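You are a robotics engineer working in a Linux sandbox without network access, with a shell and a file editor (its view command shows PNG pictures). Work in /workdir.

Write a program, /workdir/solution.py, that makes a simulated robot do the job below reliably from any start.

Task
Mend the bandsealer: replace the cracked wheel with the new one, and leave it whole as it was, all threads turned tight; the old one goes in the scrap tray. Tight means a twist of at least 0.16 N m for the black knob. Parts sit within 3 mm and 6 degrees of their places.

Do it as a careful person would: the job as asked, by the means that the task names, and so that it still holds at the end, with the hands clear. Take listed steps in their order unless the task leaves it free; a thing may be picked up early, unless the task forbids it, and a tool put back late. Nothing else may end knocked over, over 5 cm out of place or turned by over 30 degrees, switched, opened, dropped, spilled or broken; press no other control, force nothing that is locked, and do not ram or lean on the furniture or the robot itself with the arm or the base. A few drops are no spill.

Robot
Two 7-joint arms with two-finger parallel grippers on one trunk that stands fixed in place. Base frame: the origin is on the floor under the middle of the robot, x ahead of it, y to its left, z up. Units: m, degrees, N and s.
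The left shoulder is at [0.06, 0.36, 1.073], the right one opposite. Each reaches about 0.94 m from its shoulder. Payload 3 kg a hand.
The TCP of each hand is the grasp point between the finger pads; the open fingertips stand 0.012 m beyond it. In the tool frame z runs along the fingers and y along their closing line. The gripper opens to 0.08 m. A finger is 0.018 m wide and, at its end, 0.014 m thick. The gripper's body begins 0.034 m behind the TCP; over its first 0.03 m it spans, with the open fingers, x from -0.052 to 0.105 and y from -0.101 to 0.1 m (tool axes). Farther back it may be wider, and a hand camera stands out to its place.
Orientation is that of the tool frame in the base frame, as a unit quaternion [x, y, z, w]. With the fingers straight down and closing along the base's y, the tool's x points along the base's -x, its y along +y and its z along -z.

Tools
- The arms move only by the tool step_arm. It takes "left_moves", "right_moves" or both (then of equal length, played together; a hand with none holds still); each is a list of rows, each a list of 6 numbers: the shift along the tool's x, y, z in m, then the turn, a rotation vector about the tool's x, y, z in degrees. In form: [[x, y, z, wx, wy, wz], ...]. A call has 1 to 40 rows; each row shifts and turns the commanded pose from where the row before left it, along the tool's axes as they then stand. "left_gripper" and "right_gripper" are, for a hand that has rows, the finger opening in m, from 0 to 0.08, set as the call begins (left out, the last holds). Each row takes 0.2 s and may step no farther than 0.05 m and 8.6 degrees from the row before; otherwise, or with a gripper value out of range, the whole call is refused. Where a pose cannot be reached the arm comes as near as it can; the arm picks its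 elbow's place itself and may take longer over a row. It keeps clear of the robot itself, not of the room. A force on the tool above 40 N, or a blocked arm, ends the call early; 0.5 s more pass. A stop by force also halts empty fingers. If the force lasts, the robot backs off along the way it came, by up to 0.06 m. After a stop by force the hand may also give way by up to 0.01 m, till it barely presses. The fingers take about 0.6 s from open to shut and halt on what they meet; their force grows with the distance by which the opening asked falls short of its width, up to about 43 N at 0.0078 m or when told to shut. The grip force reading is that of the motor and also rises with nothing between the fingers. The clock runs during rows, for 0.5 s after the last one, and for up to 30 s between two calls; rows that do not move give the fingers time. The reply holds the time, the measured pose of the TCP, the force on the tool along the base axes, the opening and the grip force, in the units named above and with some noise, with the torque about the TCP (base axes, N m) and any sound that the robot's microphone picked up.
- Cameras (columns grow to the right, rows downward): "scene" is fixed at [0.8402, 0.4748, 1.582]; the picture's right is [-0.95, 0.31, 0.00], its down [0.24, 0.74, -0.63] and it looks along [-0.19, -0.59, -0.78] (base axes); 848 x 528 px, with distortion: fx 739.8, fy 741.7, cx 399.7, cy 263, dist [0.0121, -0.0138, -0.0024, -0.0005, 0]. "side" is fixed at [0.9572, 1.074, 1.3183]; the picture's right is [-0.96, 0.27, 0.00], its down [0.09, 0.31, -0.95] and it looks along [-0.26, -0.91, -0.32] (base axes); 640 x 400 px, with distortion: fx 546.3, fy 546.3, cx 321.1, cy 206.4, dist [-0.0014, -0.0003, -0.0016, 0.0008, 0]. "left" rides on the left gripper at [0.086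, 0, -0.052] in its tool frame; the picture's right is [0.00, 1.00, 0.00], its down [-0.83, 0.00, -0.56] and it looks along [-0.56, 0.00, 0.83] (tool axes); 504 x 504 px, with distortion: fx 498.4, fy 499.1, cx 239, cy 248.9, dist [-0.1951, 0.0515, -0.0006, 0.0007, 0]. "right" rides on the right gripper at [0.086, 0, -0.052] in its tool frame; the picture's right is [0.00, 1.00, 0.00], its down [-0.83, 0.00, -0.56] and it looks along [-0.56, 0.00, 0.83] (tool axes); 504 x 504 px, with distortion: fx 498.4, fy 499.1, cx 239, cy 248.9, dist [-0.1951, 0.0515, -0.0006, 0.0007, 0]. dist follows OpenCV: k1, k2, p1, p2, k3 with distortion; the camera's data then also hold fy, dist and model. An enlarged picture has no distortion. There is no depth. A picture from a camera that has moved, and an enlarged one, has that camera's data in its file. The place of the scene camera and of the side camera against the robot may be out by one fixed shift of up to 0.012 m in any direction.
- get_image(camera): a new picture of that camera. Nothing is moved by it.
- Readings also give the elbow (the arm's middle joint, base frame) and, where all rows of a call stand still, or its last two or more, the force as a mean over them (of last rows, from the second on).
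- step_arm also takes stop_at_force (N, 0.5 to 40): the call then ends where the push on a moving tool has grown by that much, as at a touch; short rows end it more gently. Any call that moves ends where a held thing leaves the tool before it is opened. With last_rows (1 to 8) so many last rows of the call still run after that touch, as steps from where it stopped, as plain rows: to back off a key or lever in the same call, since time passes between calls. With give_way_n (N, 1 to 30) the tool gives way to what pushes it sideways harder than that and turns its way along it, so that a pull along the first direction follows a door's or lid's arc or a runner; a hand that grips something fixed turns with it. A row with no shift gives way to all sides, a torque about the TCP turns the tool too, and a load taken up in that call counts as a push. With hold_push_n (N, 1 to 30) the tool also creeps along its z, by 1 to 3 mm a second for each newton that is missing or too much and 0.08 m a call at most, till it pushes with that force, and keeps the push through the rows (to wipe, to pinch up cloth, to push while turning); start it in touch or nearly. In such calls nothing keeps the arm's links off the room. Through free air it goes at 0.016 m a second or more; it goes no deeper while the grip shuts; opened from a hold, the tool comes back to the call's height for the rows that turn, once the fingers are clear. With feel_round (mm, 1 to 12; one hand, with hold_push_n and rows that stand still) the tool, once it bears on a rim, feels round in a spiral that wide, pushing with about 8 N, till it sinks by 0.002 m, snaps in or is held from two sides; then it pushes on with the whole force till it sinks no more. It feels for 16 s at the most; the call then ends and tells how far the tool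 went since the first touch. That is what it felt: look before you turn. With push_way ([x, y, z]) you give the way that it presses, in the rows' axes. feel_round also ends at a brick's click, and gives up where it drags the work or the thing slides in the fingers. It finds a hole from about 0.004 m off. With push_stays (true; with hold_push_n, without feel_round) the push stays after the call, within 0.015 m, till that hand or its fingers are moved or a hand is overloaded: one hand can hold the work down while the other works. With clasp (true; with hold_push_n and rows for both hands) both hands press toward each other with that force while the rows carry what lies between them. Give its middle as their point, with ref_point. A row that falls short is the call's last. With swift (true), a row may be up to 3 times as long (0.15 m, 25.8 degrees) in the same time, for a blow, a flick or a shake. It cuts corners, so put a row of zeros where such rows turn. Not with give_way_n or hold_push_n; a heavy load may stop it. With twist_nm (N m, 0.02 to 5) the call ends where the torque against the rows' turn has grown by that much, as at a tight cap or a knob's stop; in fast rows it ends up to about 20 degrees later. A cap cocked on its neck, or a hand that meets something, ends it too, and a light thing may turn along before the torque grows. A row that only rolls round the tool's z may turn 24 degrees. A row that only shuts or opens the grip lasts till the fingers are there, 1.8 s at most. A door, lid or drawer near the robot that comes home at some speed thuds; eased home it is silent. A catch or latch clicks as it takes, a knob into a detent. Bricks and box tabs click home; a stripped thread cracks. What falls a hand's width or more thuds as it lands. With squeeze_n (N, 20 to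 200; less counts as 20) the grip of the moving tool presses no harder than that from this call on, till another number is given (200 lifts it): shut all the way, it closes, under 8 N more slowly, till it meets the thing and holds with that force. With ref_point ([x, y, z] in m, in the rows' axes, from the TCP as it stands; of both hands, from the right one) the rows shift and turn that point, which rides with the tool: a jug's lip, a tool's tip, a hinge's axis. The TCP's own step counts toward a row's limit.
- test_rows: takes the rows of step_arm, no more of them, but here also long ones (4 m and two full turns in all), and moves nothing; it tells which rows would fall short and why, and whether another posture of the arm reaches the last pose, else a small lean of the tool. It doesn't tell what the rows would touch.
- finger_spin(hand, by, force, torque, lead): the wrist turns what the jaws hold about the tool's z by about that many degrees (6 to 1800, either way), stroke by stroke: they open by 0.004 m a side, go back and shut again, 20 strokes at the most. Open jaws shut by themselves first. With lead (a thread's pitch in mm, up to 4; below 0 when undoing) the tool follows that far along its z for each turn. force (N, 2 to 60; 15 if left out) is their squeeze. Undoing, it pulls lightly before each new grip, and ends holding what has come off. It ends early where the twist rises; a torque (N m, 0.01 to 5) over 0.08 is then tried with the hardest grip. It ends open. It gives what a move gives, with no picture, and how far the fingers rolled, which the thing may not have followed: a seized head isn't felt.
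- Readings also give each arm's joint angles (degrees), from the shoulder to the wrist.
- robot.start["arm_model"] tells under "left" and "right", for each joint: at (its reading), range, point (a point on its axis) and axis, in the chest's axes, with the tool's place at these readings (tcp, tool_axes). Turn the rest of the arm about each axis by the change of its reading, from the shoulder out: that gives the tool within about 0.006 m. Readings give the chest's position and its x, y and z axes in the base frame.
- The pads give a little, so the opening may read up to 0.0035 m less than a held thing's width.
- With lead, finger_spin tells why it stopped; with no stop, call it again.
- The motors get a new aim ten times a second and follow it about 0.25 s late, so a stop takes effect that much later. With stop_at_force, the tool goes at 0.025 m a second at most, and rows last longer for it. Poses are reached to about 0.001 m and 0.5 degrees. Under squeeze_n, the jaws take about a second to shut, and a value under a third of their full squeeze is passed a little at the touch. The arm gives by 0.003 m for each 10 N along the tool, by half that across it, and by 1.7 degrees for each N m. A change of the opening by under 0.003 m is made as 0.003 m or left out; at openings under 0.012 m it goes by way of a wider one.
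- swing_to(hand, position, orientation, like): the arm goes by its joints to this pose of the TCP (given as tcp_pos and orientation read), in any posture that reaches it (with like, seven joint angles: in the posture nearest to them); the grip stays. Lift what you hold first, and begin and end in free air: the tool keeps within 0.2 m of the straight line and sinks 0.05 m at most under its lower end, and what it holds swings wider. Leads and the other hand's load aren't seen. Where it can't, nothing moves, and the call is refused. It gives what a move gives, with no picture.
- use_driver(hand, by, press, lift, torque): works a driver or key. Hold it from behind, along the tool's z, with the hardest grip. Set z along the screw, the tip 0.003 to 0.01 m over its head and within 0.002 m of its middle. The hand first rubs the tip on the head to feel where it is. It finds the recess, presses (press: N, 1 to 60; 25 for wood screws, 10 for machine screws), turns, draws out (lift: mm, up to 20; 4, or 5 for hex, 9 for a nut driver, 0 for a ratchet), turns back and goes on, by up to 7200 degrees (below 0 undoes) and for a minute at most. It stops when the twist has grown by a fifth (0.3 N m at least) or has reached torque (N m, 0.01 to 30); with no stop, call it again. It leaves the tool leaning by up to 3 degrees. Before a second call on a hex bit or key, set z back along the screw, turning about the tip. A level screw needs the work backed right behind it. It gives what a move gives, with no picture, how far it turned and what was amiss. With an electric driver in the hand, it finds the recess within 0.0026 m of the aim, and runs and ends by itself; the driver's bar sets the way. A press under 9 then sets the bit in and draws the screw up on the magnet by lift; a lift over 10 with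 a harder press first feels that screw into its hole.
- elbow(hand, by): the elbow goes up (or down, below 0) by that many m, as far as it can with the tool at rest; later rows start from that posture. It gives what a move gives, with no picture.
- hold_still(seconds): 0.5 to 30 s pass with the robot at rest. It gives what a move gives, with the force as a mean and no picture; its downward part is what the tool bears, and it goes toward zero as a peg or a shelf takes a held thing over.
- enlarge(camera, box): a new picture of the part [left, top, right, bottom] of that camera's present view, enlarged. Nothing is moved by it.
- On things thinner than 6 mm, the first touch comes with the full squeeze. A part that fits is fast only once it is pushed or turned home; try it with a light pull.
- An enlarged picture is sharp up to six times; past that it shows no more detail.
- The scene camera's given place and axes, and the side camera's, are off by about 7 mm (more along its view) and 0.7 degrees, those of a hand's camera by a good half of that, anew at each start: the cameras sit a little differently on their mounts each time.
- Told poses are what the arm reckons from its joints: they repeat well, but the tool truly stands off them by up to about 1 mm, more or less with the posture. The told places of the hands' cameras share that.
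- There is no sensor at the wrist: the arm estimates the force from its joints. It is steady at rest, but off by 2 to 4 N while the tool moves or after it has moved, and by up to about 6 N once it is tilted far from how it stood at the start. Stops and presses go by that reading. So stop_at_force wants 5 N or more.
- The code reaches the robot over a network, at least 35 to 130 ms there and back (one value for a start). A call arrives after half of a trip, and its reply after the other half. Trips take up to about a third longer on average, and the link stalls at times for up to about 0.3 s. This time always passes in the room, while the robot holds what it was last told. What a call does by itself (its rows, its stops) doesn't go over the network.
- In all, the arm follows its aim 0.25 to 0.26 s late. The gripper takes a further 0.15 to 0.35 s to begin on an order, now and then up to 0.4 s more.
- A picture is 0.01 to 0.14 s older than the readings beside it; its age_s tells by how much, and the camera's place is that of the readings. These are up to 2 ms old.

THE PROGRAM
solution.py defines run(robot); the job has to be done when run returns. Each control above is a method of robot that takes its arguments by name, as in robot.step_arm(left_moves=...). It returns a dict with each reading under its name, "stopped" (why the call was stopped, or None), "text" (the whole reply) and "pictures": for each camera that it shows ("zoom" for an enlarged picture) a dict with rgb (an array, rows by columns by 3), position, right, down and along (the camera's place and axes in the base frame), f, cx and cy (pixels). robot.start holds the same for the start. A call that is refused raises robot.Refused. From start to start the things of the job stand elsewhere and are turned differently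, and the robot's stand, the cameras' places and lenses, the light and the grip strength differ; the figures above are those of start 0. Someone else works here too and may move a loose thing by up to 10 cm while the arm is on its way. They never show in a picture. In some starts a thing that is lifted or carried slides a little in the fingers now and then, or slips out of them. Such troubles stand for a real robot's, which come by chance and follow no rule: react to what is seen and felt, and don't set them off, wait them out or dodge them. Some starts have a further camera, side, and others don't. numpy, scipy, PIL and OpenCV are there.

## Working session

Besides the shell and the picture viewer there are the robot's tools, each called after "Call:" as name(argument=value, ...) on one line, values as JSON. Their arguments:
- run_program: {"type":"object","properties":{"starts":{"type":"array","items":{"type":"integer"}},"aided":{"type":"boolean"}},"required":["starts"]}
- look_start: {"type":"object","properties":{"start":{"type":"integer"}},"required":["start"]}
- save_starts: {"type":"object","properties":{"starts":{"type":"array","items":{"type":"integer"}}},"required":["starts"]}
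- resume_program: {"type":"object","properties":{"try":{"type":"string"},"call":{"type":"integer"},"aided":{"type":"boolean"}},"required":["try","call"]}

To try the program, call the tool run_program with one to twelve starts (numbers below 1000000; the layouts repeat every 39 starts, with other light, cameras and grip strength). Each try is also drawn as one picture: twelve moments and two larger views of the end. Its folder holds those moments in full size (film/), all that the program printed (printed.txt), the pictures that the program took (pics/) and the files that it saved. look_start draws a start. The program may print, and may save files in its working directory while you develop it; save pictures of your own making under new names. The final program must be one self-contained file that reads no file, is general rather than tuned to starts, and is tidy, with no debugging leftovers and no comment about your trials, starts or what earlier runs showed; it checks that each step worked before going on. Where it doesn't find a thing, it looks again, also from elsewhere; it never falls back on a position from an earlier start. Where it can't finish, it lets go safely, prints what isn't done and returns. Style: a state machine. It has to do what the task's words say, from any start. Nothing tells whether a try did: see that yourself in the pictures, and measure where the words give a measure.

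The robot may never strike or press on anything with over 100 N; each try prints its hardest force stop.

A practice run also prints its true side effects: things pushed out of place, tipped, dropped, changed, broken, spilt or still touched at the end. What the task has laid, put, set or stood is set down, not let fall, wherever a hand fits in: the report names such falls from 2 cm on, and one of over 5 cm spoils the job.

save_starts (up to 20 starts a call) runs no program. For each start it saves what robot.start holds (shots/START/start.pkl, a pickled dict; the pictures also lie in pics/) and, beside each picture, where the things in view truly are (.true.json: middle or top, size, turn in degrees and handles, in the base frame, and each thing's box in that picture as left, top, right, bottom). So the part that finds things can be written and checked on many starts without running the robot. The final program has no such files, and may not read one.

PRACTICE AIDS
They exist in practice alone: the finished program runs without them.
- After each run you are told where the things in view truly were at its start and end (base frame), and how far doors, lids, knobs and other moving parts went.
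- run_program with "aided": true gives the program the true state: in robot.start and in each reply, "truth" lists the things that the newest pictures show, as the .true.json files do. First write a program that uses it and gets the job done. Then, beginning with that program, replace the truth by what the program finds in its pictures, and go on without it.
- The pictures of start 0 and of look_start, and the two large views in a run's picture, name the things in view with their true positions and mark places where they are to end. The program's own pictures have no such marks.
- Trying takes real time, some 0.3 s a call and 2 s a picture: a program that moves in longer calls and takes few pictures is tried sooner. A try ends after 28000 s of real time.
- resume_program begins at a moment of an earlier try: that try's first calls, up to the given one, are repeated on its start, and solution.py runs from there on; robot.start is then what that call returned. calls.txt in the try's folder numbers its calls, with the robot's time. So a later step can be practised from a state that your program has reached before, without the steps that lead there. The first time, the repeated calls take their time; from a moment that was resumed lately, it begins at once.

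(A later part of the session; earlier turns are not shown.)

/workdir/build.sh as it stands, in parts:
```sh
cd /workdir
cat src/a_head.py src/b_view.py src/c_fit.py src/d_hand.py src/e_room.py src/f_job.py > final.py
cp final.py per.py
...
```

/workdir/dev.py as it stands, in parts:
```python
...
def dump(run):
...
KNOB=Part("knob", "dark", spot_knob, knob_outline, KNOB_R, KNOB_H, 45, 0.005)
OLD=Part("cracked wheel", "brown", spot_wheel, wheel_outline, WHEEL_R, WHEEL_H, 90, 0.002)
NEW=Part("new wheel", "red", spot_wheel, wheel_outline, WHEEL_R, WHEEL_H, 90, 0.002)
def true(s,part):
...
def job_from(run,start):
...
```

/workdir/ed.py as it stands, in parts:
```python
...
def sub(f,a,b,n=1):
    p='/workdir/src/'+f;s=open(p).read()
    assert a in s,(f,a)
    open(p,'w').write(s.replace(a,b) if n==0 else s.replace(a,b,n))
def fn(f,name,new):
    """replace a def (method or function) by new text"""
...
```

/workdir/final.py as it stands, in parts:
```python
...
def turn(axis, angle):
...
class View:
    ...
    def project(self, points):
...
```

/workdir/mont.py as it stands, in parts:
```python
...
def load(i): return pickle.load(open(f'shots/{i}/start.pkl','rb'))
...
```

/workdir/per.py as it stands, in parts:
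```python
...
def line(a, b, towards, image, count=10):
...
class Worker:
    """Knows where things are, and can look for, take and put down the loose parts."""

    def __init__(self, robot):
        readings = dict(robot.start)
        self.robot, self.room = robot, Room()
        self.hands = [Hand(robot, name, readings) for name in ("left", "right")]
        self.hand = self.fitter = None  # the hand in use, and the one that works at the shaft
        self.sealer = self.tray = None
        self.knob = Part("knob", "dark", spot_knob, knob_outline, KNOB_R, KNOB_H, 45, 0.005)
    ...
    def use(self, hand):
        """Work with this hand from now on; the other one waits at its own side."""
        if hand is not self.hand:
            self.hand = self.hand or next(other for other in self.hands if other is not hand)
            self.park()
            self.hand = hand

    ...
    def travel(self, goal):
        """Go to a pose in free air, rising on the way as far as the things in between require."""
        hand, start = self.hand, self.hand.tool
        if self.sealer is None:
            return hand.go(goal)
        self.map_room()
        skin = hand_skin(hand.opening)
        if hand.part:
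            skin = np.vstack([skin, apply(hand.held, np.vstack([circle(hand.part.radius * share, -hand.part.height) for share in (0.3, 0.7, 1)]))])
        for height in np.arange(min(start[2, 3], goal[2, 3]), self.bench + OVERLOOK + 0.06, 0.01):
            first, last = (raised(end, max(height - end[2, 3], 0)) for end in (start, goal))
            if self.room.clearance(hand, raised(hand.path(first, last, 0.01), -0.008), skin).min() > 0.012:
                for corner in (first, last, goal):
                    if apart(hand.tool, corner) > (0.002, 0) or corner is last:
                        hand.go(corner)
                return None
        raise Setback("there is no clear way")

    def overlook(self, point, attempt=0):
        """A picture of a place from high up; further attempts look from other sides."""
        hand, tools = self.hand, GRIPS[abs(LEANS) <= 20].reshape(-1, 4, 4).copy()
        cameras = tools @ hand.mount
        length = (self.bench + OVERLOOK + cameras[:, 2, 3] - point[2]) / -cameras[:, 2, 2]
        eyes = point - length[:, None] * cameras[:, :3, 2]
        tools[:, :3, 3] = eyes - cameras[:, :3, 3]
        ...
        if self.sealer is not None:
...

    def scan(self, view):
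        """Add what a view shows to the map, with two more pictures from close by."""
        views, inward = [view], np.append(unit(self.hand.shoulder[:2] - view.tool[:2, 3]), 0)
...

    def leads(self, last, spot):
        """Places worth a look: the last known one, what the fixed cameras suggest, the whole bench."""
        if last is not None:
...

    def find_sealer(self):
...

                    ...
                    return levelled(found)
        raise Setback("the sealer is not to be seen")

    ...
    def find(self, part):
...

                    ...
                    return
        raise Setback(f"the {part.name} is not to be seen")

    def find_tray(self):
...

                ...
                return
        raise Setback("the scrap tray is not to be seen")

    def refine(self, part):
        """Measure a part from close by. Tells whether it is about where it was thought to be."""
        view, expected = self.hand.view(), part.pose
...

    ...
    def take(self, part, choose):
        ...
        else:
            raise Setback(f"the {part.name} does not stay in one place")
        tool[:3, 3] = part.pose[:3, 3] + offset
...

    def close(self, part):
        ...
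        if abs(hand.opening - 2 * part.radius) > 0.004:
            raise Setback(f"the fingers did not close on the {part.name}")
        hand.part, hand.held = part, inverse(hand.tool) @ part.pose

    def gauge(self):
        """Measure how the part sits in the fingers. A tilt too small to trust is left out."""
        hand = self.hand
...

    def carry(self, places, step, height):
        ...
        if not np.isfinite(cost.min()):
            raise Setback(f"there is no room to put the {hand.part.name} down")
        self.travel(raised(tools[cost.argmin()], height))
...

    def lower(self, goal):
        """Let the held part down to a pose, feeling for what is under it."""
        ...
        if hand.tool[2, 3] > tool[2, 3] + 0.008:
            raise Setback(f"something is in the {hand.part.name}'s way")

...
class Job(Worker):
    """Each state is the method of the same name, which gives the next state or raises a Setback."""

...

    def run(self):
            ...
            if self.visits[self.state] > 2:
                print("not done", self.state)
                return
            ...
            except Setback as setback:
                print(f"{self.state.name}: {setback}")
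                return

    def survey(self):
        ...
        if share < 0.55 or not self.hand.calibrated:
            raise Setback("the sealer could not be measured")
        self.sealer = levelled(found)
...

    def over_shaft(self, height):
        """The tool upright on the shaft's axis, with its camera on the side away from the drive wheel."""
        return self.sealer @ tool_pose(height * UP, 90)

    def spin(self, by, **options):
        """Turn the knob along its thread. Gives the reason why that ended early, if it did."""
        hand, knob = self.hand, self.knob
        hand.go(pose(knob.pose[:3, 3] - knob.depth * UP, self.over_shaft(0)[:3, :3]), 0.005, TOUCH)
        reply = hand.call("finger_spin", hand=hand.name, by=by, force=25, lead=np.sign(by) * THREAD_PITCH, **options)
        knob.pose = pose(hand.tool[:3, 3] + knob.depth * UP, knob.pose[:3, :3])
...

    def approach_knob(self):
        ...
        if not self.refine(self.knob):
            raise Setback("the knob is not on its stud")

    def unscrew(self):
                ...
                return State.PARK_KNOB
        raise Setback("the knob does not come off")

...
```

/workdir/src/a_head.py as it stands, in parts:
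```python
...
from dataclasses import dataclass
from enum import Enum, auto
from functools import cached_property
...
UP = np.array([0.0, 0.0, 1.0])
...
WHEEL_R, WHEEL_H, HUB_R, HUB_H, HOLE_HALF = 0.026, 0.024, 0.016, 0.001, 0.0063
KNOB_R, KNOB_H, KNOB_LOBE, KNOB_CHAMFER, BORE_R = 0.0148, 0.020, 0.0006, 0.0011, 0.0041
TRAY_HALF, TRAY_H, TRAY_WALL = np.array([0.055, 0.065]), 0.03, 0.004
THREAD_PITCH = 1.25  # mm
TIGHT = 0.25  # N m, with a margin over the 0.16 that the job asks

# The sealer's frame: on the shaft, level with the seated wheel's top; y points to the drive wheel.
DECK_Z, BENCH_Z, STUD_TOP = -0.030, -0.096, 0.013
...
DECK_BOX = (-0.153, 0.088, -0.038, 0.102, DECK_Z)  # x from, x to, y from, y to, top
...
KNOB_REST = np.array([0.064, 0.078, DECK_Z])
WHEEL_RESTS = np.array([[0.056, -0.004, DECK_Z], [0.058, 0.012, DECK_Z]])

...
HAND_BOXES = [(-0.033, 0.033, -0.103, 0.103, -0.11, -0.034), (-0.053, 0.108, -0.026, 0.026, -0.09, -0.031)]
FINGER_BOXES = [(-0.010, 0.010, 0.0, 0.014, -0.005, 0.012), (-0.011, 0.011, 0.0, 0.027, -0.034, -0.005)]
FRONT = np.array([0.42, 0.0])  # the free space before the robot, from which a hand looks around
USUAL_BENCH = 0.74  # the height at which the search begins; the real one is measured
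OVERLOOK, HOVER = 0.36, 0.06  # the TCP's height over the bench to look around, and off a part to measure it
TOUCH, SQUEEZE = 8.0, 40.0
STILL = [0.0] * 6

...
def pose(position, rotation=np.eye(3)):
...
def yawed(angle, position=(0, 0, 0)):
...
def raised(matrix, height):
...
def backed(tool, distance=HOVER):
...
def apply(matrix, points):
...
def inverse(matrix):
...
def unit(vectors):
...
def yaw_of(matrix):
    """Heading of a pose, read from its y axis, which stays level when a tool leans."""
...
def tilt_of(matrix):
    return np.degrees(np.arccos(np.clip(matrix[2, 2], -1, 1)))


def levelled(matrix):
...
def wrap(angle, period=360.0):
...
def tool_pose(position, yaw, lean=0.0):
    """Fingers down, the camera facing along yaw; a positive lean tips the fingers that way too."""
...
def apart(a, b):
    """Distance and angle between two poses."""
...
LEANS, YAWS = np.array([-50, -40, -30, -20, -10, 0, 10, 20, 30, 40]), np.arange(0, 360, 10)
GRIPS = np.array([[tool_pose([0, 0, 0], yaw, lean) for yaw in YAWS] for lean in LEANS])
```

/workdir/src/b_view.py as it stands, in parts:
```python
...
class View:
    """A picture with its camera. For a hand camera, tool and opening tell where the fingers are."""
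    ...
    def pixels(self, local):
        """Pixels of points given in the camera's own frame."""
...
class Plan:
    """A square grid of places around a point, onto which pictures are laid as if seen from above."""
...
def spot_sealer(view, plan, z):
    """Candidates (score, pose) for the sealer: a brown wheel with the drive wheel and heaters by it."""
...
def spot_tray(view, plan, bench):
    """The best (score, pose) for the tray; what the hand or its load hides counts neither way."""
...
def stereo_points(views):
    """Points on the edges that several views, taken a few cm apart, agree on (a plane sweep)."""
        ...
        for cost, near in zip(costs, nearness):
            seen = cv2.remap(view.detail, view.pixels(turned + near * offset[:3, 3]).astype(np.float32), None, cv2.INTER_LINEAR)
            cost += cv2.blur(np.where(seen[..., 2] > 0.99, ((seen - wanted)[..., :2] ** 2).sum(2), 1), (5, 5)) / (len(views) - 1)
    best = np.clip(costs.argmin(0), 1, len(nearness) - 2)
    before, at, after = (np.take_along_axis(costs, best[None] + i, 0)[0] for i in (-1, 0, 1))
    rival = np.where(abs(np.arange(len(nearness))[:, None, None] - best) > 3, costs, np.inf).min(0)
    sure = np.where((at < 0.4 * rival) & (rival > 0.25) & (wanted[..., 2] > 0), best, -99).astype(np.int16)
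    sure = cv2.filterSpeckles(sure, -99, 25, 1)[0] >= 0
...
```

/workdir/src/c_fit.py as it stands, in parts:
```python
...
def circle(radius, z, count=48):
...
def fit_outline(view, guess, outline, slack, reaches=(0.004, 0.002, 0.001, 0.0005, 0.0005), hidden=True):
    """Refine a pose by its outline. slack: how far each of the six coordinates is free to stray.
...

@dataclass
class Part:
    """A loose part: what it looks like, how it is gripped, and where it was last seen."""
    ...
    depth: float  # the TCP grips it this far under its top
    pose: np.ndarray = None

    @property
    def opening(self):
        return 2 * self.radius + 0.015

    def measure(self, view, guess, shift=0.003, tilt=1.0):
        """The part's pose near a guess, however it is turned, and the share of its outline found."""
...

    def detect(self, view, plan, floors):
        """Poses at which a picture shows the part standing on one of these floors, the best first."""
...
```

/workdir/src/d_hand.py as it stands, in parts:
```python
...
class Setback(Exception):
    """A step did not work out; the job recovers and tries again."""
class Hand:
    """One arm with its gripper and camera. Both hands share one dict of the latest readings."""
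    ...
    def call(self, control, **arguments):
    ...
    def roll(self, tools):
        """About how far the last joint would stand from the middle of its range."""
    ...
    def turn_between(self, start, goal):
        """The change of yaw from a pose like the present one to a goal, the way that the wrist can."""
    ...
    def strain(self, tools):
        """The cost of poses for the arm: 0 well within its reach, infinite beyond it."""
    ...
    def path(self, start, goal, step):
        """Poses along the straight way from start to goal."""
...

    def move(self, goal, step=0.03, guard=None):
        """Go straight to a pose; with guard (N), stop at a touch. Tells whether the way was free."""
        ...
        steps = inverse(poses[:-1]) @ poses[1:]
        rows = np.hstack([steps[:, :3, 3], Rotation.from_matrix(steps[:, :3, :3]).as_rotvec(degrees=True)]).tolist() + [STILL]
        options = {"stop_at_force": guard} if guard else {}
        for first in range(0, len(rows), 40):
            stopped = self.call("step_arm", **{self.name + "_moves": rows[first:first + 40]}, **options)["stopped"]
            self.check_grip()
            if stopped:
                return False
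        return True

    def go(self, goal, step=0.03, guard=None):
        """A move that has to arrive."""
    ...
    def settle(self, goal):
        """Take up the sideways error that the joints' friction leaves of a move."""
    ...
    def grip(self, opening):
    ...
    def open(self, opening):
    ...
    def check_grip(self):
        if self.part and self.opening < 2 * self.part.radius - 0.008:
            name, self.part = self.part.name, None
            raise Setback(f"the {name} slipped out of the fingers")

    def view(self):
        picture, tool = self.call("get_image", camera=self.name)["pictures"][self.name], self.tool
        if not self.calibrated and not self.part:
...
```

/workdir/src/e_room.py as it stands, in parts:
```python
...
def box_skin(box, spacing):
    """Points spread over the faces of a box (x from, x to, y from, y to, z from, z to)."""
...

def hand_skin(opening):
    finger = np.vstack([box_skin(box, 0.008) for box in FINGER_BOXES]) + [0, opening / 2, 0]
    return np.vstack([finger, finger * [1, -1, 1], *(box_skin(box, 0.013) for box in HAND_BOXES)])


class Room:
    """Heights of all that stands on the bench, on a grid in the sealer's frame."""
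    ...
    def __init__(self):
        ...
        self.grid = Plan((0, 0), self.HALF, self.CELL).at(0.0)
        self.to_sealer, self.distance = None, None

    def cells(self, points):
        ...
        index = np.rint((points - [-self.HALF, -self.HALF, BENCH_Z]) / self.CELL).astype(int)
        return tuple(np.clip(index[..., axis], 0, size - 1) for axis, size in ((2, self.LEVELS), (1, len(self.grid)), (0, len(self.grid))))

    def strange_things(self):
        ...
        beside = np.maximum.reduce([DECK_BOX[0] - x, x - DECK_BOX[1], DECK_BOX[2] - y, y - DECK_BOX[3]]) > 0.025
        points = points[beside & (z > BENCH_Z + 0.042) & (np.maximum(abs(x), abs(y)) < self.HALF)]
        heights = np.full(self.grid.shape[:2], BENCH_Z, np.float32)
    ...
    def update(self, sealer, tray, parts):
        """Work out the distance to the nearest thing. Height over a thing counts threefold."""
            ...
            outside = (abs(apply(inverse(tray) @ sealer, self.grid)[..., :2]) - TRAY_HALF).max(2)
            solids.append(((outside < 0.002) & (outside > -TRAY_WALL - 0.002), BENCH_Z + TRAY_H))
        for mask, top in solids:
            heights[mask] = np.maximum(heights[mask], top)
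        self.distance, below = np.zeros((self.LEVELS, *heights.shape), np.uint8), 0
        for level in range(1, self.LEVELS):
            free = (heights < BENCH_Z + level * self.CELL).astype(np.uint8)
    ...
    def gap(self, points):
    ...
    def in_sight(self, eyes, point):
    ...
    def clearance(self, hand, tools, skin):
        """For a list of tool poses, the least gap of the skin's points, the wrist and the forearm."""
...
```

```bash
cd /workdir && cp -r src src_v1 && cat > /tmp/e.py <<'EOF'
import sys; sys.path.insert(0,'/workdir')
from ed import *
sub('a_head.py','''FINGER_BOXES = [(-0.010, 0.010, 0.0, 0.014, -0.005, 0.012), (-0.011, 0.011, 0.0, 0.027, -0.034, -0.005)]
''','''FINGER_TAPER = ([-0.034, -0.022, 0.012], [0.027, 0.027, 0.014])  # places along the tool, and thickness there
''')
sub('a_head.py','''TOUCH, SQUEEZE = 8.0, 40.0
''','''TAKE_PLAY, LEAVE_PLAY = 0.015, 0.008  # the fingers stand so much wider than a part to take it, and to leave it
TOUCH, PULL, SQUEEZE = 8.0, 25.0, 40.0
''')
sub('a_head.py','np.clip(matrix[2, 2], -1, 1)','np.clip(matrix[..., 2, 2], -1, 1)')
sub('b_view.py','''            seen = cv2.remap(view.detail, view.pixels(turned + near * offset[:3, 3]).astype(np.float32), None, cv2.INTER_LINEAR)
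            cost += cv2.blur(np.where(seen[..., 2] > 0.99, ((seen - wanted)[..., :2] ** 2).sum(2), 1), (5, 5)) / (len(views) - 1)
''','''            uv = view.pixels(turned + near * offset[:3, 3]).astype(np.float32)
            seen = cv2.remap(view.detail, uv, None, cv2.INTER_LINEAR)
            mismatch = np.where(seen[..., 2] > 0.99, ((seen - wanted)[..., :2] ** 2).sum(2), 1)
            cost += cv2.blur(mismatch, (5, 5)) / (len(views) - 1)
''')
sub('b_view.py','''    rival = np.where(abs(np.arange(len(nearness))[:, None, None] - best) > 3, costs, np.inf).min(0)
''','''    for aside in range(-3, 4):
        np.put_along_axis(costs, np.clip(best[None] + aside, 0, len(nearness) - 1), np.inf, 0)
    rival = costs.min(0)
''')
sub('c_fit.py','''    pose: np.ndarray = None

    @property
    def opening(self):
        return 2 * self.radius + 0.015
''','''    pose: np.ndarray = None  # None while its place is not known
    last: np.ndarray = None  # where to look for it first

    def lose(self, near):
        self.pose, self.last = None, near[:3, 3]
''')
sub('c_fit.py','@dataclass\nclass Part','@dataclass(eq=False)\nclass Part')
sub('d_hand.py','''            name, self.part = self.part.name, None
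            raise Setback(f"the {name} slipped out of the fingers")
''','''            part, self.part = self.part, None
            part.lose(self.tool)
            raise Setback(f"the {part.name} slipped out of the fingers")
''')
fn('e_room.py','hand_skin','''
def hand_skin(opening):
    finger = np.array([[x, opening / 2 + share * np.interp(z, *FINGER_TAPER), z]
                       for x in (-0.01, 0, 0.01) for share in (0, 0.5, 1) for z in np.linspace(-0.034, 0.012, 8)])
    return np.vstack([finger, finger * [1, -1, 1], *(box_skin(box, 0.013) for box in HAND_BOXES)])
''')
sub('e_room.py','self.to_sealer, self.distance = None, None','self.to_sealer = self.heights = self.distance = None')
sub('e_room.py','''        return tuple(np.clip(index[..., axis], 0, size - 1) for axis, size in ((2, self.LEVELS), (1, len(self.grid)), (0, len(self.grid))))
''','''        return tuple(np.moveaxis(np.clip(index, 0, [len(self.grid) - 1] * 2 + [self.LEVELS - 1]), -1, 0)[::-1])
''')
sub('e_room.py','z > BENCH_Z + 0.042','z > BENCH_Z + 0.048')
sub('e_room.py','(outside < 0.002) & (outside > -TRAY_WALL - 0.002)','(outside < 0.002) & (outside > -TRAY_WALL - 0.001)')
sub('e_room.py','''        self.distance, below = np.zeros((self.LEVELS, *heights.shape), np.uint8), 0
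''','''        if np.array_equal(heights, self.heights):
            return
        self.heights, self.distance, below = heights, np.zeros((self.LEVELS, *heights.shape), np.uint8), 0
''')
EOF
python3 /tmp/e.py
cat > src/f_job.py <<'EOF'


# ---------------------------------------------------------------------------- looking and handling

@dataclass
class Berth:
    """Where a part may be taken or left: at one of some places, turned by any multiple of step."""
    places: list
    step: int = 10
    play: float = LEAVE_PLAY
    lean: float = None  # given for the shaft, where only the fitter works and leans by this at most


class Worker:
    """Knows where things are, and can look for, take and put down the loose parts."""

    def __init__(self, robot):
        readings = dict(robot.start)
        self.robot, self.room = robot, Room()
        self.hands = [Hand(robot, name, readings) for name in ("left", "right")]
        self.hand = self.fitter = None  # the hand in use, and the one that works at the shaft
        self.sealer = self.tray = None
        self.knob = Part("knob", "dark", spot_knob, knob_outline, KNOB_R, KNOB_H, 45, 0.005)
        self.old = Part("cracked wheel", "brown", spot_wheel, wheel_outline, WHEEL_R, WHEEL_H, 90, 0.002)
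        self.new = Part("new wheel", "red", spot_wheel, wheel_outline, WHEEL_R, WHEEL_H, 90, 0.002)

    @property
    def bench(self):
        return USUAL_BENCH if self.sealer is None else self.sealer[2, 3] + BENCH_Z

    @property
    def floors(self):
        return self.bench, self.sealer[2, 3] + DECK_Z

    def on_shaft(self, place):
        return np.linalg.norm(place[:2, 3] - self.sealer[:2, 3]) < 0.005

    def over_shaft(self, height):
        """The tool upright on the shaft's axis, with its camera on the side away from the drive wheel."""
        return self.sealer @ tool_pose(height * UP, 90)

    def handiest(self, point):
        return min(self.hands, key=lambda hand: abs(np.linalg.norm(point[:2] - hand.shoulder[:2]) - 0.52))

    def map_room(self, without=None):
        parts = [part for part in (self.knob, self.old, self.new)
                 if part not in (without, self.hand.part) and part.pose is not None]
        self.room.update(self.sealer, self.tray, parts)

    # Getting about.

    def use(self, hand):
        """Work with this hand from now on; the other one waits at its own side."""
        if hand is not self.hand:
            self.hand = self.hand or next(other for other in self.hands if other is not hand)
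            self.park()
            self.hand = hand

    def park(self):
        self.travel(tool_pose(self.hand.shoulder + [0.3, 0.1 * np.sign(self.hand.shoulder[1]), 0.08], 0))

    def travel(self, goal):
        """Go to a pose in free air, rising on the way as far as the things in between require."""
        for corner in [goal] if self.sealer is None else self.way_to(goal):
            distance, angle = apart(self.hand.tool, corner)
            if distance > 0.002 or angle > 1:
                self.hand.go(corner)

    def way_to(self, goal):
        hand, start = self.hand, self.hand.tool
        self.map_room()
        skin = hand_skin(hand.opening)
        if hand.part:
            foot = np.vstack([circle(hand.part.radius * share, -hand.part.height) for share in (0.3, 0.7, 1)])
            skin = np.vstack([skin, apply(hand.held, foot)])
        for height in np.arange(min(start[2, 3], goal[2, 3]), self.bench + OVERLOOK + 0.06, 0.01):
            first, last = (raised(end, max(height - end[2, 3], 0)) for end in (start, goal))
            if self.room.clearance(hand, raised(hand.path(first, last, 0.01), -0.008), skin).min() > 0.012:
                return first, last, goal
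        raise Setback("there is no clear way")

    # Looking.

    def overlook(self, point, attempt=0):
        """A picture of a place from high up; further attempts look from other sides."""
        hand, tools = self.hand, GRIPS[abs(LEANS) <= 20].reshape(-1, 4, 4).copy()
        cameras = tools @ hand.mount
        length = (self.bench + OVERLOOK + cameras[:, 2, 3] - point[2]) / -cameras[:, 2, 2]
        eyes = point - length[:, None] * cameras[:, :3, 2]
        tools[:, :3, 3] = eyes - cameras[:, :3, 3]
        side = np.degrees(np.arctan2(*(point[:2] - FRONT)[::-1])) + (0, 50, -50)[attempt % 3]
        cost = hand.strain(tools) + (wrap(yaw_of(tools) - side) / 40) ** 2 + ((length - 0.45) / 0.15) ** 2
        cost += (np.linalg.norm(tools[:, :2, 3] - FRONT, axis=1) / 0.3) ** 4
        if self.sealer is not None:
            self.map_room()
            cost += 10 * np.mean([~self.room.in_sight(eyes, point + aside) for aside in circle(0.035, 0, 8)], 0)
        if np.isfinite(cost.min()):
            if not hand.part:
                hand.open(0.06)
            self.travel(tools[cost.argmin()])
        return hand.view()

    def scan(self, view):
        """Add what a view shows to the map, with two more pictures from close by."""
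        views, inward = [view], np.append(unit(self.hand.shoulder[:2] - view.tool[:2, 3]), 0)
        back = unit(view.tool[:3, 0] * [1, 1, 0])
        for shift in (0.04 * np.cross(UP, inward) + 0.01 * UP, 0.035 * back + 0.025 * UP):
            self.hand.move(pose(shift) @ view.tool)
            views.append(self.hand.view())
        self.room.points = np.vstack([self.room.points, stereo_points(views)])

    def leads(self, last, spot):
        """Places worth a look: the last known one, what the fixed cameras suggest, the whole bench."""
        if last is not None:
            yield np.append(last[:2], self.bench)
        middle = FRONT + [0.2, 0] if self.sealer is None else self.sealer[:2, 3]
        cameras = [name for name in ("scene", "side") if name in self.robot.start["pictures"]]
        views = [View(self.robot.get_image(camera=name)["pictures"][name]) for name in cameras]
        spots = [item for view in views for item in spot(view, Plan(middle, 0.6, 0.003))]
        for _, point in sorted(spots, key=lambda item: -item[0])[:4]:
            yield point
        for x, y in ((0, 0), (0, 0.25), (0, -0.25), (0.22, 0.12), (0.22, -0.12), (-0.22, 0.12), (-0.22, -0.12)):
            yield np.append(middle + [x, y], self.bench)

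    def find_sealer(self):
        def spot(view, plan):
            return [(score, frame[:3, 3]) for score, frame in spot_sealer(view, plan, USUAL_BENCH - BENCH_Z)]

        for attempt, point in enumerate(self.leads(None, spot)):
            self.use(self.handiest(point))
            view = self.overlook(point, attempt)
            for _, guess in spot_sealer(view, Plan(point, 0.3), USUAL_BENCH - BENCH_Z):
                found, share = fit_outline(view, guess, sealer_outline, [0.01] * 3 + [0.3, 0.3, 5],
                                           (0.008, 0.005, 0.003, 0.001, 0.001))
                if share > 0.55:
                    self.sealer = levelled(found)
                    return
        raise Setback("the sealer is not to be seen")

    def find_tray(self):
        def spot(view, plan):
            score, frame = spot_tray(view, plan, self.bench)
            return [(score, frame[:3, 3])] if score > 0.2 else []

        for attempt, point in enumerate(self.leads(None if self.tray is None else self.tray[:3, 3], spot)):
            view = self.overlook(point, attempt)
            score, frame = spot_tray(view, Plan(point, 0.3), self.bench)
            if score > 0.6:
                self.tray = frame
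                if not self.hand.part:
                    self.scan(view)
                return
        raise Setback("the scrap tray is not to be seen")

    def find(self, part):
        def spot(view, plan):
            return [item for floor in self.floors for item in part.spot(view, plan, floor + part.height, part.colour)]

        for attempt, point in enumerate(self.leads(part.last, spot)):
            view = self.overlook(point, attempt)
            found = part.detect(view, Plan(point, 0.3), self.floors)
            if found:
                self.scan(view)
                self.map_room()
            for candidate in found:
                if self.room.in_sight(view.camera[:3, 3], candidate[:3, 3]):
                    part.pose = levelled(candidate)
                    return
        raise Setback(f"the {part.name} is not to be seen")

    def refine(self, part):
        """Measure a part from close by. Tells whether it is about where it was thought to be."""
        view, expected = self.hand.view(), part.pose
        found, share = part.measure(view, expected)
        if share < 0.6:
            found = next(iter(part.detect(view, Plan(expected[:2, 3], 0.12), [expected[2, 3] - part.height])), None)
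        if found is None:
            part.lose(expected)
            return False
        part.pose = levelled(found)
        distance, angle = apart(expected, part.pose)
        return distance < 0.008 and (angle < 8 or part is self.knob)

    # Choosing grips.

    def costs(self, hand, part, berth, tools):
        """What it costs a hand to serve a berth with each of these tool poses."""
        cost = self.room.cost(hand, tools, hand_skin(2 * part.radius + berth.play))
        if berth.lean is None:
            return cost
        turned = wrap(yaw_of(tools) - yaw_of(self.over_shaft(0)))
        allowed = (hand is self.fitter) & (abs(turned) < 50) & (tilt_of(tools) > 180 - berth.lean)
        return np.where(allowed, cost + (turned / 45) ** 2, np.inf)

    def grip_costs(self, hand, part, berth):
        """The cost of each grip on a part (by lean and yaw) at a berth."""
        costs = np.min([self.costs(hand, part, berth, backed(place, part.depth) @ GRIPS) for place in berth.places], 0)
        return np.min([np.roll(costs, shift, 1) for shift in range(0, len(YAWS), berth.step * len(YAWS) // 360)], 0)

    def rests(self, part):
        """Free places to leave a part: on the deck, or on the bench between it and the sealer."""
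        corners = apply(self.sealer, [[x, y, BENCH_Z] for x in DECK_BOX[:2] for y in DECK_BOX[2:4]])
        ways = np.linspace(np.append(part.pose[:2, 3], self.bench), corners, 4, endpoint=False)[1:].reshape(-1, 3)
        return [yawed(yaw_of(self.sealer), foot + part.height * UP) for foot in [*apply(self.sealer, DECK_RESTS), *ways]
                if self.room.gap(foot + circle(part.radius, 0.012)).min() > 0.003]

    def plan(self, part, berth):
        """The hand and tool pose to take a part to a berth, and the resting place on the way if one is needed."""
        def taking(hand, place):
            here = Berth([place], 360, TAKE_PLAY, 25 if self.on_shaft(place) else None)
            return self.grip_costs(hand, part, here) + (LEANS[:, None] / 20) ** 2

        self.map_room(without=part)
        here = {hand: taking(hand, part.pose) + (hand is not self.hand) for hand in self.hands}
        there = {hand: self.grip_costs(hand, part, berth) for hand in self.hands}
        options = [(here[hand] + there[hand], hand, None) for hand in self.hands]
        if min(costs.min() for costs, _, _ in options) > 12:
            for place in self.rests(part):
                rest, onward = Berth([place], 90), min((taking(hand, place) + there[hand]).min() for hand in self.hands)
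                options += [(here[hand] + self.grip_costs(hand, part, rest) + onward + 3, hand, rest)
                            for hand in self.hands if np.isfinite(here[hand].min() + onward)]
        costs, hand, rest = min(options, key=lambda option: option[0].min())
        if not np.isfinite(costs.min()):
            raise Setback(f"the {part.name} cannot be reached")
        return hand, backed(part.pose, part.depth) @ GRIPS[np.unravel_index(costs.argmin(), costs.shape)], rest

    # Handling.

    def approach(self, hand, part, tool):
        """Bring the open fingers round a part. Tells whether it stayed in its place meanwhile."""
        offset = pose(tool[:3, 3] - part.pose[:3, 3], tool[:3, :3])
        self.use(hand)
        if not hand.calibrated:
            self.overlook(part.pose[:3, 3])
        hand.open(2 * part.radius + TAKE_PLAY)
        self.travel(backed(tool))
        if not self.refine(part):
            return False
        tool = pose(part.pose[:3, 3]) @ offset
        hand.go(backed(tool, 0.035))
        hand.go(tool, 0.005, TOUCH)
        hand.settle(tool)
        if self.refine(part) and apart(tool, pose(part.pose[:3, 3]) @ offset)[0] < 0.004:
            return True
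        hand.go(backed(tool))
        return False

    def lift(self, part):
        """Close the fingers on a part and draw it up, clear of the stud if it sits on the shaft."""
        hand = self.hand
        hand.grip(0.0)
        if abs(hand.opening - 2 * part.radius) > 0.004:
            hand.open(2 * part.radius + TAKE_PLAY)
            raise Setback(f"the fingers did not close on the {part.name}")
        hand.part, hand.held = part, inverse(hand.tool) @ part.pose
        stud = self.sealer[2, 3] + STUD_TOP - part.pose[2, 3] + part.height
        hand.go(raised(hand.tool, 0.012 + max(stud, 0) * self.on_shaft(part.pose)), 0.005, PULL)

    def reach_for(self, part, berth):
        """Get the open fingers round a part, in a grip fit for a berth. Gives the resting place, if one is needed."""
        for _ in range(4):
            if part.pose is None:
                self.find(part)
            hand, tool, rest = self.plan(part, berth)
            if self.approach(hand, part, tool):
                return rest
        raise Setback(f"the {part.name} does not stay in one place")

    def take(self, part, berth):
        """End up holding a part in a grip fit for a berth, changing grip or hand at a resting place if need be."""
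        for _ in range(3):
            rest = self.reach_for(part, berth)
            self.lift(part)
            if rest is None:
                return
            self.put(self.carry(rest, 0.04))
        raise Setback(f"there is no good grip on the {part.name}")

    def gauge(self):
        """Measure how the part sits in the fingers. A tilt too small to trust is left out."""
        hand = self.hand
        expected = hand.tool @ hand.held
        found, share = hand.part.measure(hand.view(), expected, 0.002, 3.0)
        if share > 0.5:
            change = inverse(expected) @ found
            hand.held = hand.held @ (levelled(change) if tilt_of(change) < 2 else change)
        return share > 0.5

    def carry(self, berth, height):
        """Bring the held part to a height over a berth. Gives the pose at which it is to be left."""
        hand = self.hand
        goals = np.array([place @ yawed(angle) for place in berth.places for angle in range(0, 360, berth.step)])
        tools = goals @ inverse(hand.held)
        self.map_room()
        cost = self.costs(hand, hand.part, berth, tools) + (hand.turn_between(hand.tool, tools) / 200) ** 2
        if not np.isfinite(cost.min()):
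            raise Setback(f"there is no room to put the {hand.part.name} down")
        goal, tool = goals[cost.argmin()], tools[cost.argmin()]
        self.travel(raised(tool, height))
        self.gauge()
        if berth.step < hand.part.symmetry:
            goal = goal @ yawed(wrap(yaw_of(tool @ hand.held) - yaw_of(goal)))
        return goal

    def put(self, goal):
        """Let the held part down to a pose, feeling for what is under it, and leave it there."""
        hand = self.hand
        tool = goal @ inverse(hand.held)
        hand.go(raised(tool, 0.035))
        if hand.move(raised(tool, 0.006), 0.005, TOUCH):
            hand.move(raised(tool, -0.002), 0.002, TOUCH)
        if hand.tool[2, 3] > tool[2, 3] + 0.008:
            raise Setback(f"something is in the {hand.part.name}'s way")
        self.release()

    def slip_over(self, goal, mouth):
        """Lower the held part over the stud to a pose; the close fit begins at the height mouth above that."""
        hand = self.hand
        tool = goal @ inverse(hand.held)
        clear = self.sealer[2, 3] + STUD_TOP - goal[2, 3] + hand.part.height + 0.004
        for height in sorted({clear, mouth + 0.004}, reverse=True):
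            hand.go(raised(tool, height), 0.003, TOUCH)
            hand.settle(raised(tool, height))
        hand.move(raised(tool, -0.002), 0.002, TOUCH)
        if hand.tool[2, 3] > tool[2, 3] + 0.003:
            down = (hand.tool[:3, :3].T @ -UP).tolist()
            hand.step([STILL] * 2, hold_push_n=12, feel_round=3, push_way=down)
        if hand.tool[2, 3] > tool[2, 3] + 0.003:
            raise Setback(f"the {hand.part.name} does not go down over the shaft")

    def release(self):
        """Open the fingers, draw back and look where the part stands."""
        hand, part = self.hand, self.hand.part
        part.pose, hand.part = levelled(hand.tool @ hand.held), None
        hand.open(2 * part.radius + LEAVE_PLAY)
        hand.go(backed(hand.tool), 0.015)
        self.refine(part)


# ---------------------------------------------------------------------------------------- the job

class State(Enum):
    SURVEY = "look over the bench"
    UNSCREW = "unscrew the knob"
    PARK_KNOB = "put the knob aside"
    PULL_OLD = "pull the cracked wheel off"
    SCRAP_OLD = "put the cracked wheel in the scrap tray"
    FIT_NEW = "put the new wheel on the shaft"
    START_KNOB = "start the knob on its thread"
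    TIGHTEN = "turn the knob tight"
    CHECK = "check the work"
    DONE = ""


class Job(Worker):
    """Each state is the method of the same name, which gives the next state or raises a Setback."""

    def __init__(self, robot):
        super().__init__(robot)
        self.state, self.visits, self.shaft = State.SURVEY, Counter(), None

    def run(self):
        while self.state is not State.DONE:
            self.visits[self.state] += 1
            if self.visits[self.state] > 3:
                print("not done", self.state)
                return
            try:
                self.state = getattr(self, self.state.name.lower())()
            except Setback as setback:
                print(f"{self.state.name}: {setback}")
                self.hand.move(raised(self.hand.tool, 0.05), 0.005, PULL)

    def survey(self):
        self.find_sealer()
        self.fitter = self.handiest(self.sealer[:3, 3])
        self.old.pose, self.knob.pose = self.sealer, raised(self.sealer, KNOB_H)
        self.use(self.fitter)
        self.scan(self.overlook(apply(self.sealer, [0, 0.12, DECK_Z])))
        self.find(self.new)
        self.find_tray()
        self.travel(self.over_shaft(0.11))
        found, share = fit_outline(self.hand.view(), self.sealer, sealer_outline, [0.005] * 3 + [0.3, 0.3, 2])
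        if share < 0.55 or not self.hand.calibrated:
            raise Setback("the sealer could not be measured")
        self.sealer = levelled(found)
        self.old.pose, self.knob.pose = self.sealer, raised(self.sealer, KNOB_H)
        return State.UNSCREW

    def spin(self, by, **options):
        """Turn the knob along its thread. Gives the reason why that ended early, if it did."""
        hand, knob = self.hand, self.knob
        hand.go(pose(knob.pose[:3, 3] - knob.depth * UP, self.over_shaft(0)[:3, :3]), 0.005, TOUCH)
        reply = hand.call("finger_spin", hand=hand.name, by=by, force=25, lead=np.sign(by) * THREAD_PITCH, **options)
        knob.pose = pose(hand.tool[:3, 3] + knob.depth * UP, knob.pose[:3, :3])
        return reply["stopped"]

    def approach_knob(self):
        self.use(self.fitter)
        self.hand.open(2 * KNOB_R + TAKE_PLAY)
        self.travel(self.over_shaft(self.knob.pose[2, 3] - self.sealer[2, 3] + 0.035))
        if not self.refine(self.knob):
            raise Setback("the knob is not on its stud")

    def unscrew(self):
        self.approach_knob()
        for _ in range(6):
            self.spin(-720)
            if self.hand.opening < 2 * KNOB_R + 0.003:
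                self.lift(self.knob)
                return State.PARK_KNOB
        raise Setback("the knob does not come off")

    def park_knob(self):
        if self.hand.part:
            self.put(self.carry(Berth([self.sealer @ pose(KNOB_REST + KNOB_H * UP)]), 0.04))
        return State.PULL_OLD

    def tray_berth(self):
        spots = ((0, 0), (0, 0.012), (0, -0.012), (0.008, 0), (-0.008, 0))
        return Berth([self.tray @ pose([x, y, TRAY_WALL + WHEEL_H]) for x, y in spots])

    def pull_old(self):
        if self.shaft is None:
            self.reach_for(self.old, self.tray_berth())
            self.shaft = self.old.pose
            self.lift(self.old)
        return State.SCRAP_OLD

    def scrap_old(self):
        if not self.hand.part:
            self.take(self.old, self.tray_berth())
        for _ in range(4):
            goal = self.carry(self.tray_berth(), 0.1)
            score, tray = spot_tray(self.hand.view(), Plan(self.tray[:2, 3], 0.2), self.bench)
            if score < 0.15:
                self.find_tray()
                continue
            moved, self.tray = apart(tray, self.tray)[0], tray
            if moved < 0.01:
                break
        self.put(goal)
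        return State.FIT_NEW

    def fit_new(self):
        berth = Berth([self.shaft], 90, lean=25)
        if not self.hand.part:
            self.take(self.new, berth)
        self.slip_over(self.carry(berth, WHEEL_H + STUD_TOP + 0.012), WHEEL_H)
        self.release()
        return State.START_KNOB

    def start_knob(self):
        berth = Berth([raised(self.shaft, KNOB_H + THREAD_LENGTH)], lean=6)
        if not self.hand.part:
            self.take(self.knob, berth)
        hand = self.hand
        self.slip_over(self.carry(berth, 0.02), STUD_TOP - THREAD_LENGTH)
        hand.part = None
        hand.call("finger_spin", hand=hand.name, by=360, force=25, lead=THREAD_PITCH, torque=TIGHT)
        self.knob.pose = levelled(hand.tool @ hand.held)
        return State.TIGHTEN

    def tighten(self):
        for _ in range(6):
            if self.spin(720, torque=TIGHT):
                break
        self.hand.go(backed(self.hand.tool))
        self.refine(self.knob)
        return State.CHECK

    def check(self):
        self.park()
        return State.DONE


def run(robot):
    Job(robot).run()
EOF
cat > /tmp/e.py <<'EOF'
import sys; sys.path.insert(0,'/workdir')
from ed import *
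sub('a_head.py','THREAD_PITCH = 1.25  # mm\n','THREAD_PITCH = 1.25  # mm\nTHREAD_LENGTH = 0.008  # the knob takes its thread this far above its seat\n')
sub('a_head.py','WHEEL_RESTS = np.array([[0.056, -0.004, DECK_Z], [0.058, 0.012, DECK_Z]])','DECK_RESTS = np.array([[0.056, -0.004, DECK_Z], [0.058, 0.012, DECK_Z], KNOB_REST])')
sub('a_head.py','from enum import Enum, auto','from enum import Enum')
sub('d_hand.py','''        rows = np.hstack([steps[:, :3, 3], Rotation.from_matrix(steps[:, :3, :3]).as_rotvec(degrees=True)]).tolist() + [STILL]
        options = {"stop_at_force": guard} if guard else {}
        for first in range(0, len(rows), 40):
            stopped = self.call("step_arm", **{self.name + "_moves": rows[first:first + 40]}, **options)["stopped"]
            self.check_grip()
            if stopped:
                return False
        return True
''','''        turns = Rotation.from_matrix(steps[:, :3, :3]).as_rotvec(degrees=True)
        rows, options = np.hstack([steps[:, :3, 3], turns]).tolist() + [STILL], {"stop_at_force": guard} if guard else {}
        return all(self.step(rows[first:first + 40], **options) for first in range(0, len(rows), 40))
''')
sub('d_hand.py','''    def move(self, goal''','''    def step(self, rows, **options):
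        """Play some rows. Tells whether they ran to their end."""
        stopped = self.call("step_arm", **{self.name + "_moves": rows}, **options)["stopped"]
        self.check_grip()
        return not stopped

    def move(self, goal''')
EOF
python3 /tmp/e.py; sh build.sh
cat > t11.py <<'EOF'
from dev import *
import time
np.set_printoptions(precision=0,linewidth=250)
J=job_from('011',5)
t=time.time();J.map_room(without=J.old)
print(J.grip_costs(J.hand,J.old,Berth(J.tray_berth().places,360)))
for p,b in ((J.old,J.tray_berth()),(J.new,Berth([J.sealer],90,lean=25)),(J.knob,Berth([raised(J.sealer,.028)],lean=6))):
    if p is J.new: J.old.pose=None
    h,tool,rest=J.plan(p,b);print(h.name,yaw_of(tool),180-tilt_of(tool),rest,time.time()-t)
EOF
python3 t11.py
```

```text
1174 final.py
[[inf inf inf inf inf inf inf inf inf inf inf inf inf inf inf inf inf inf inf inf inf inf inf inf inf inf inf inf inf inf inf inf inf inf inf inf]
 [inf inf inf inf inf inf inf inf inf inf inf inf inf inf inf inf inf inf inf inf inf inf inf inf inf inf inf inf inf inf inf inf inf inf inf inf]
 [inf inf inf inf inf inf inf inf inf inf inf inf inf inf inf inf inf inf  2.  3. inf inf inf inf inf inf inf inf inf inf inf inf inf inf inf inf]
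 [inf inf inf inf inf inf inf inf inf inf inf inf inf inf inf inf inf inf  3.  2.  2.  2.  2.  4. inf inf inf inf inf inf inf inf inf inf inf inf]
 [inf inf inf inf inf inf inf inf inf inf inf inf inf inf inf inf inf inf inf inf inf  4.  2.  4. inf inf inf inf inf inf inf inf inf inf  4. inf]
 [inf  3.  2. inf inf inf inf inf inf inf inf inf inf inf inf  4. inf inf inf inf inf inf inf inf inf inf inf inf inf inf inf inf inf  4.  4. inf]
 [ 5.  3.  3. inf inf inf inf inf inf inf inf inf inf inf inf inf inf inf inf inf inf inf inf inf inf inf inf inf inf inf inf inf inf inf inf inf]
 [ 3.  3.  3. inf inf inf inf inf inf inf inf inf inf inf inf inf inf inf inf inf inf inf inf inf inf inf inf inf inf inf inf inf inf inf inf inf]
 [inf inf inf inf inf inf inf inf inf inf inf inf inf inf inf inf inf inf inf inf inf inf inf inf inf inf inf inf inf inf inf inf inf inf inf inf]
 [inf inf inf inf inf inf inf inf inf inf inf inf inf inf inf inf inf inf inf inf inf inf inf inf inf inf inf inf inf inf inf inf inf inf inf inf]]
left -15.000000000000005 9.999999999999972 None 3.459784746170044Traceback (most recent call last):
  File "/workdir/t11.py", line 9, in <module>
    h,tool,rest=J.plan(p,b);print(h.name,yaw_of(tool),180-tilt_of(tool),rest,time.time()-t)
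                ~~~~~~^^^^^
  File "/workdir/per.py", line 920, in plan
    raise Setback(f"the {part.name} cannot be reached")
per.Setback: the new wheel cannot be reached
```

```bash
cd /workdir && ls runs/011_start5/film runs/011_start5/pics runs/00[3-6]*/pics | head -120; python3 -c "
from PIL import Image
import glob
for f in sorted(glob.glob('runs/011_start5/film/*'))[:3]: print(f, Image.open(f).size if f.endswith(('png','jpg')) else '')"
```

```text
runs/003_start1/pics:
000_left.json
000_left.png
000_right.json
000_right.png
000_scene.json
000_scene.png
000_side.json
000_side.png
001_zoom.json
001_zoom.png
003_left.json
003_left.png
005_left.json
005_left.png
006_zoom.json
006_zoom.png
009_left.json
009_left.png
011_left.json
011_left.png
014_left.json
014_left.png

runs/004_start1/pics:
000_left.json
000_left.png
000_right.json
000_right.png
000_scene.json
000_scene.png
000_side.json
000_side.png
003_left.json
003_left.png
006_left.json
006_left.png
009_left.json
009_left.png
012_left.json
012_left.png
015_left.json
015_left.png
018_left.json
018_left.png
021_left.json
021_left.png
024_left.json
024_left.png
026_left.json
026_left.png

runs/005_start1/pics:
030_left.json
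030_left.png
033_left.json
033_left.png
035_left.json
035_left.png
036_zoom.json
036_zoom.png
038_left.json
038_left.png
041_left.json
041_left.png
043_left.json
043_left.png
047_left.json
047_left.png
050_left.json
050_left.png
053_left.json
053_left.png
054_zoom.json
054_zoom.png
056_left.json
056_left.png
057_zoom.json
057_zoom.png
060_left.json
060_left.png
061_zoom.json
061_zoom.png

runs/006_start1/pics:
078_left.json
078_left.png
080_left.json
080_left.png
083_left.json
083_left.png
091_left.json
091_left.png
093_left.json
093_left.png

runs/011_start5/film:
00_0s.png
01_0s.png
02_13s.png
03_17s.png
04_22s.png
05_31s.png
06_39s.png
07_119s.png
08_186s.png
09_253s.png
10_292s.png
11_294s.png

runs/011_start5/pics:
000_left.json
000_left.png
000_right.json
000_right.png
000_scene.json
000_scene.png
000_side.json
000_side.png
001_scene.json
runs/011_start5/film/00_0s.png (640, 400)
runs/011_start5/film/01_0s.png (640, 400)
runs/011_start5/film/02_13s.png (640, 400)
```

```bash
cd /workdir && cat > src/x_shape.py <<'EOF'

import pickle
def run(robot):
    w = Worker(robot); h = w.hands[0]; out = []
    cam = View(robot.start["pictures"]["scene"]).camera
    print(cam.round(2))
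    for roll in (0, 90, -90, 180):
        z = cam[:3, 1]; x = cam[:3, 0]; R = np.stack([x, np.cross(z, x), z], 1) @ turn("z", roll)
        for d in (0.62, 0.7, 0.55):
            T = pose(cam[:3, 3] + d * cam[:3, 2] + 0.04 * z, R)
            try:
                h.call("swing_to", hand="left", position=T[:3, 3].tolist(), orientation=Rotation.from_matrix(R).as_quat().tolist())
            except robot.Refused as e:
                print(roll, d, e); continue
            v = View(robot.get_image(camera="scene")["pictures"]["scene"])
            c = v.project(apply(h.tool, [0, 0, -0.07])); r = 170
            p = robot.enlarge(camera="scene", box=[int(c[0] - r), int(max(c[1] - r * .8,0)), int(c[0] + r), int(c[1] + r * .8)])["pictures"]["zoom"]
            out.append((p, h.tool, h.opening)); break
    pickle.dump(out, open("shape.pkl", "wb"))
EOF
cat final.py src/x_shape.py > solution.py
```

```text
(no output)
```

Call:
run_program(starts=[5], aided=true)

```text
start 5: the program ran to its end; ended at 19 s after 12 calls; force stops 0; side effects: none; picture: runs/012_start5/film.png
truly, at the start (base frame, m): new wheel middle [0.788, 0.189, 0.752], turned 156.0 degrees; black knob middle [0.588, 0.134, 0.846], turned -135.0 degrees; cracked wheel middle [0.588, 0.134, 0.824], turned -135.0 degrees; band scrap top [0.527, -0.044, 0.744], turned -139.0 degrees; band sealer leaflet middle [0.815, -0.087, 0.873], turned -133.0 degrees; scrap tray middle [0.527, -0.044, 0.755], turned -139.0 degrees
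truly, at the end (base frame, m): new wheel middle [0.788, 0.189, 0.752], turned 156.0 degrees; black knob middle [0.588, 0.134, 0.846], turned -135.0 degrees; cracked wheel middle [0.588, 0.134, 0.824], turned -135.0 degrees; band scrap top [0.527, -0.044, 0.744], turned -139.0 degrees; band sealer leaflet middle [0.815, -0.087, 0.873], turned -133.0 degrees; scrap tray middle [0.527, -0.044, 0.755], turned -139.0 degrees
[[-1.    0.01 -0.02  0.68]
 [ 0.02  0.66 -0.75  0.7 ]
 [ 0.   -0.75 -0.66  1.45]
 [ 0.    0.    0.    1.  ]]
```

```bash
cd /workdir && cat > t12.py <<'EOF'
from dev import *
out=pickle.load(open('runs/012_start5/shape.pkl','rb'));ims=[]
for p,T,w in out:
    v=View(p);im=np.ascontiguousarray(v.rgb.astype(np.uint8)[...,::-1]);print(im.shape)
    for box in HAND_BOXES:
        c=np.array([[box[i],box[2+j],box[4+k]] for i in (0,1) for j in (0,1) for k in (0,1)]);u=v.project(apply(T,c)).astype(int)
        for a in range(8):
            for b in (1,2,4):
                if not a&b: cv2.line(im,tuple(u[a]),tuple(u[a|b]),(0,200,0),1)
    for u in v.project(apply(T,hand_skin(w)[:144])).astype(int): cv2.circle(im,tuple(u),1,(0,0,255),-1)
    ims.append(cv2.resize(im,(850,680)))
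while len(ims)<4: ims.append(ims[0]*0)
cv2.imwrite('v/a.jpg',np.vstack([np.hstack(ims[:2]),np.hstack(ims[2:])]))
EOF
python3 t12.py
```

```text
(527, 848, 3)
(527, 848, 3)
(527, 848, 3)
(527, 848, 3)
```

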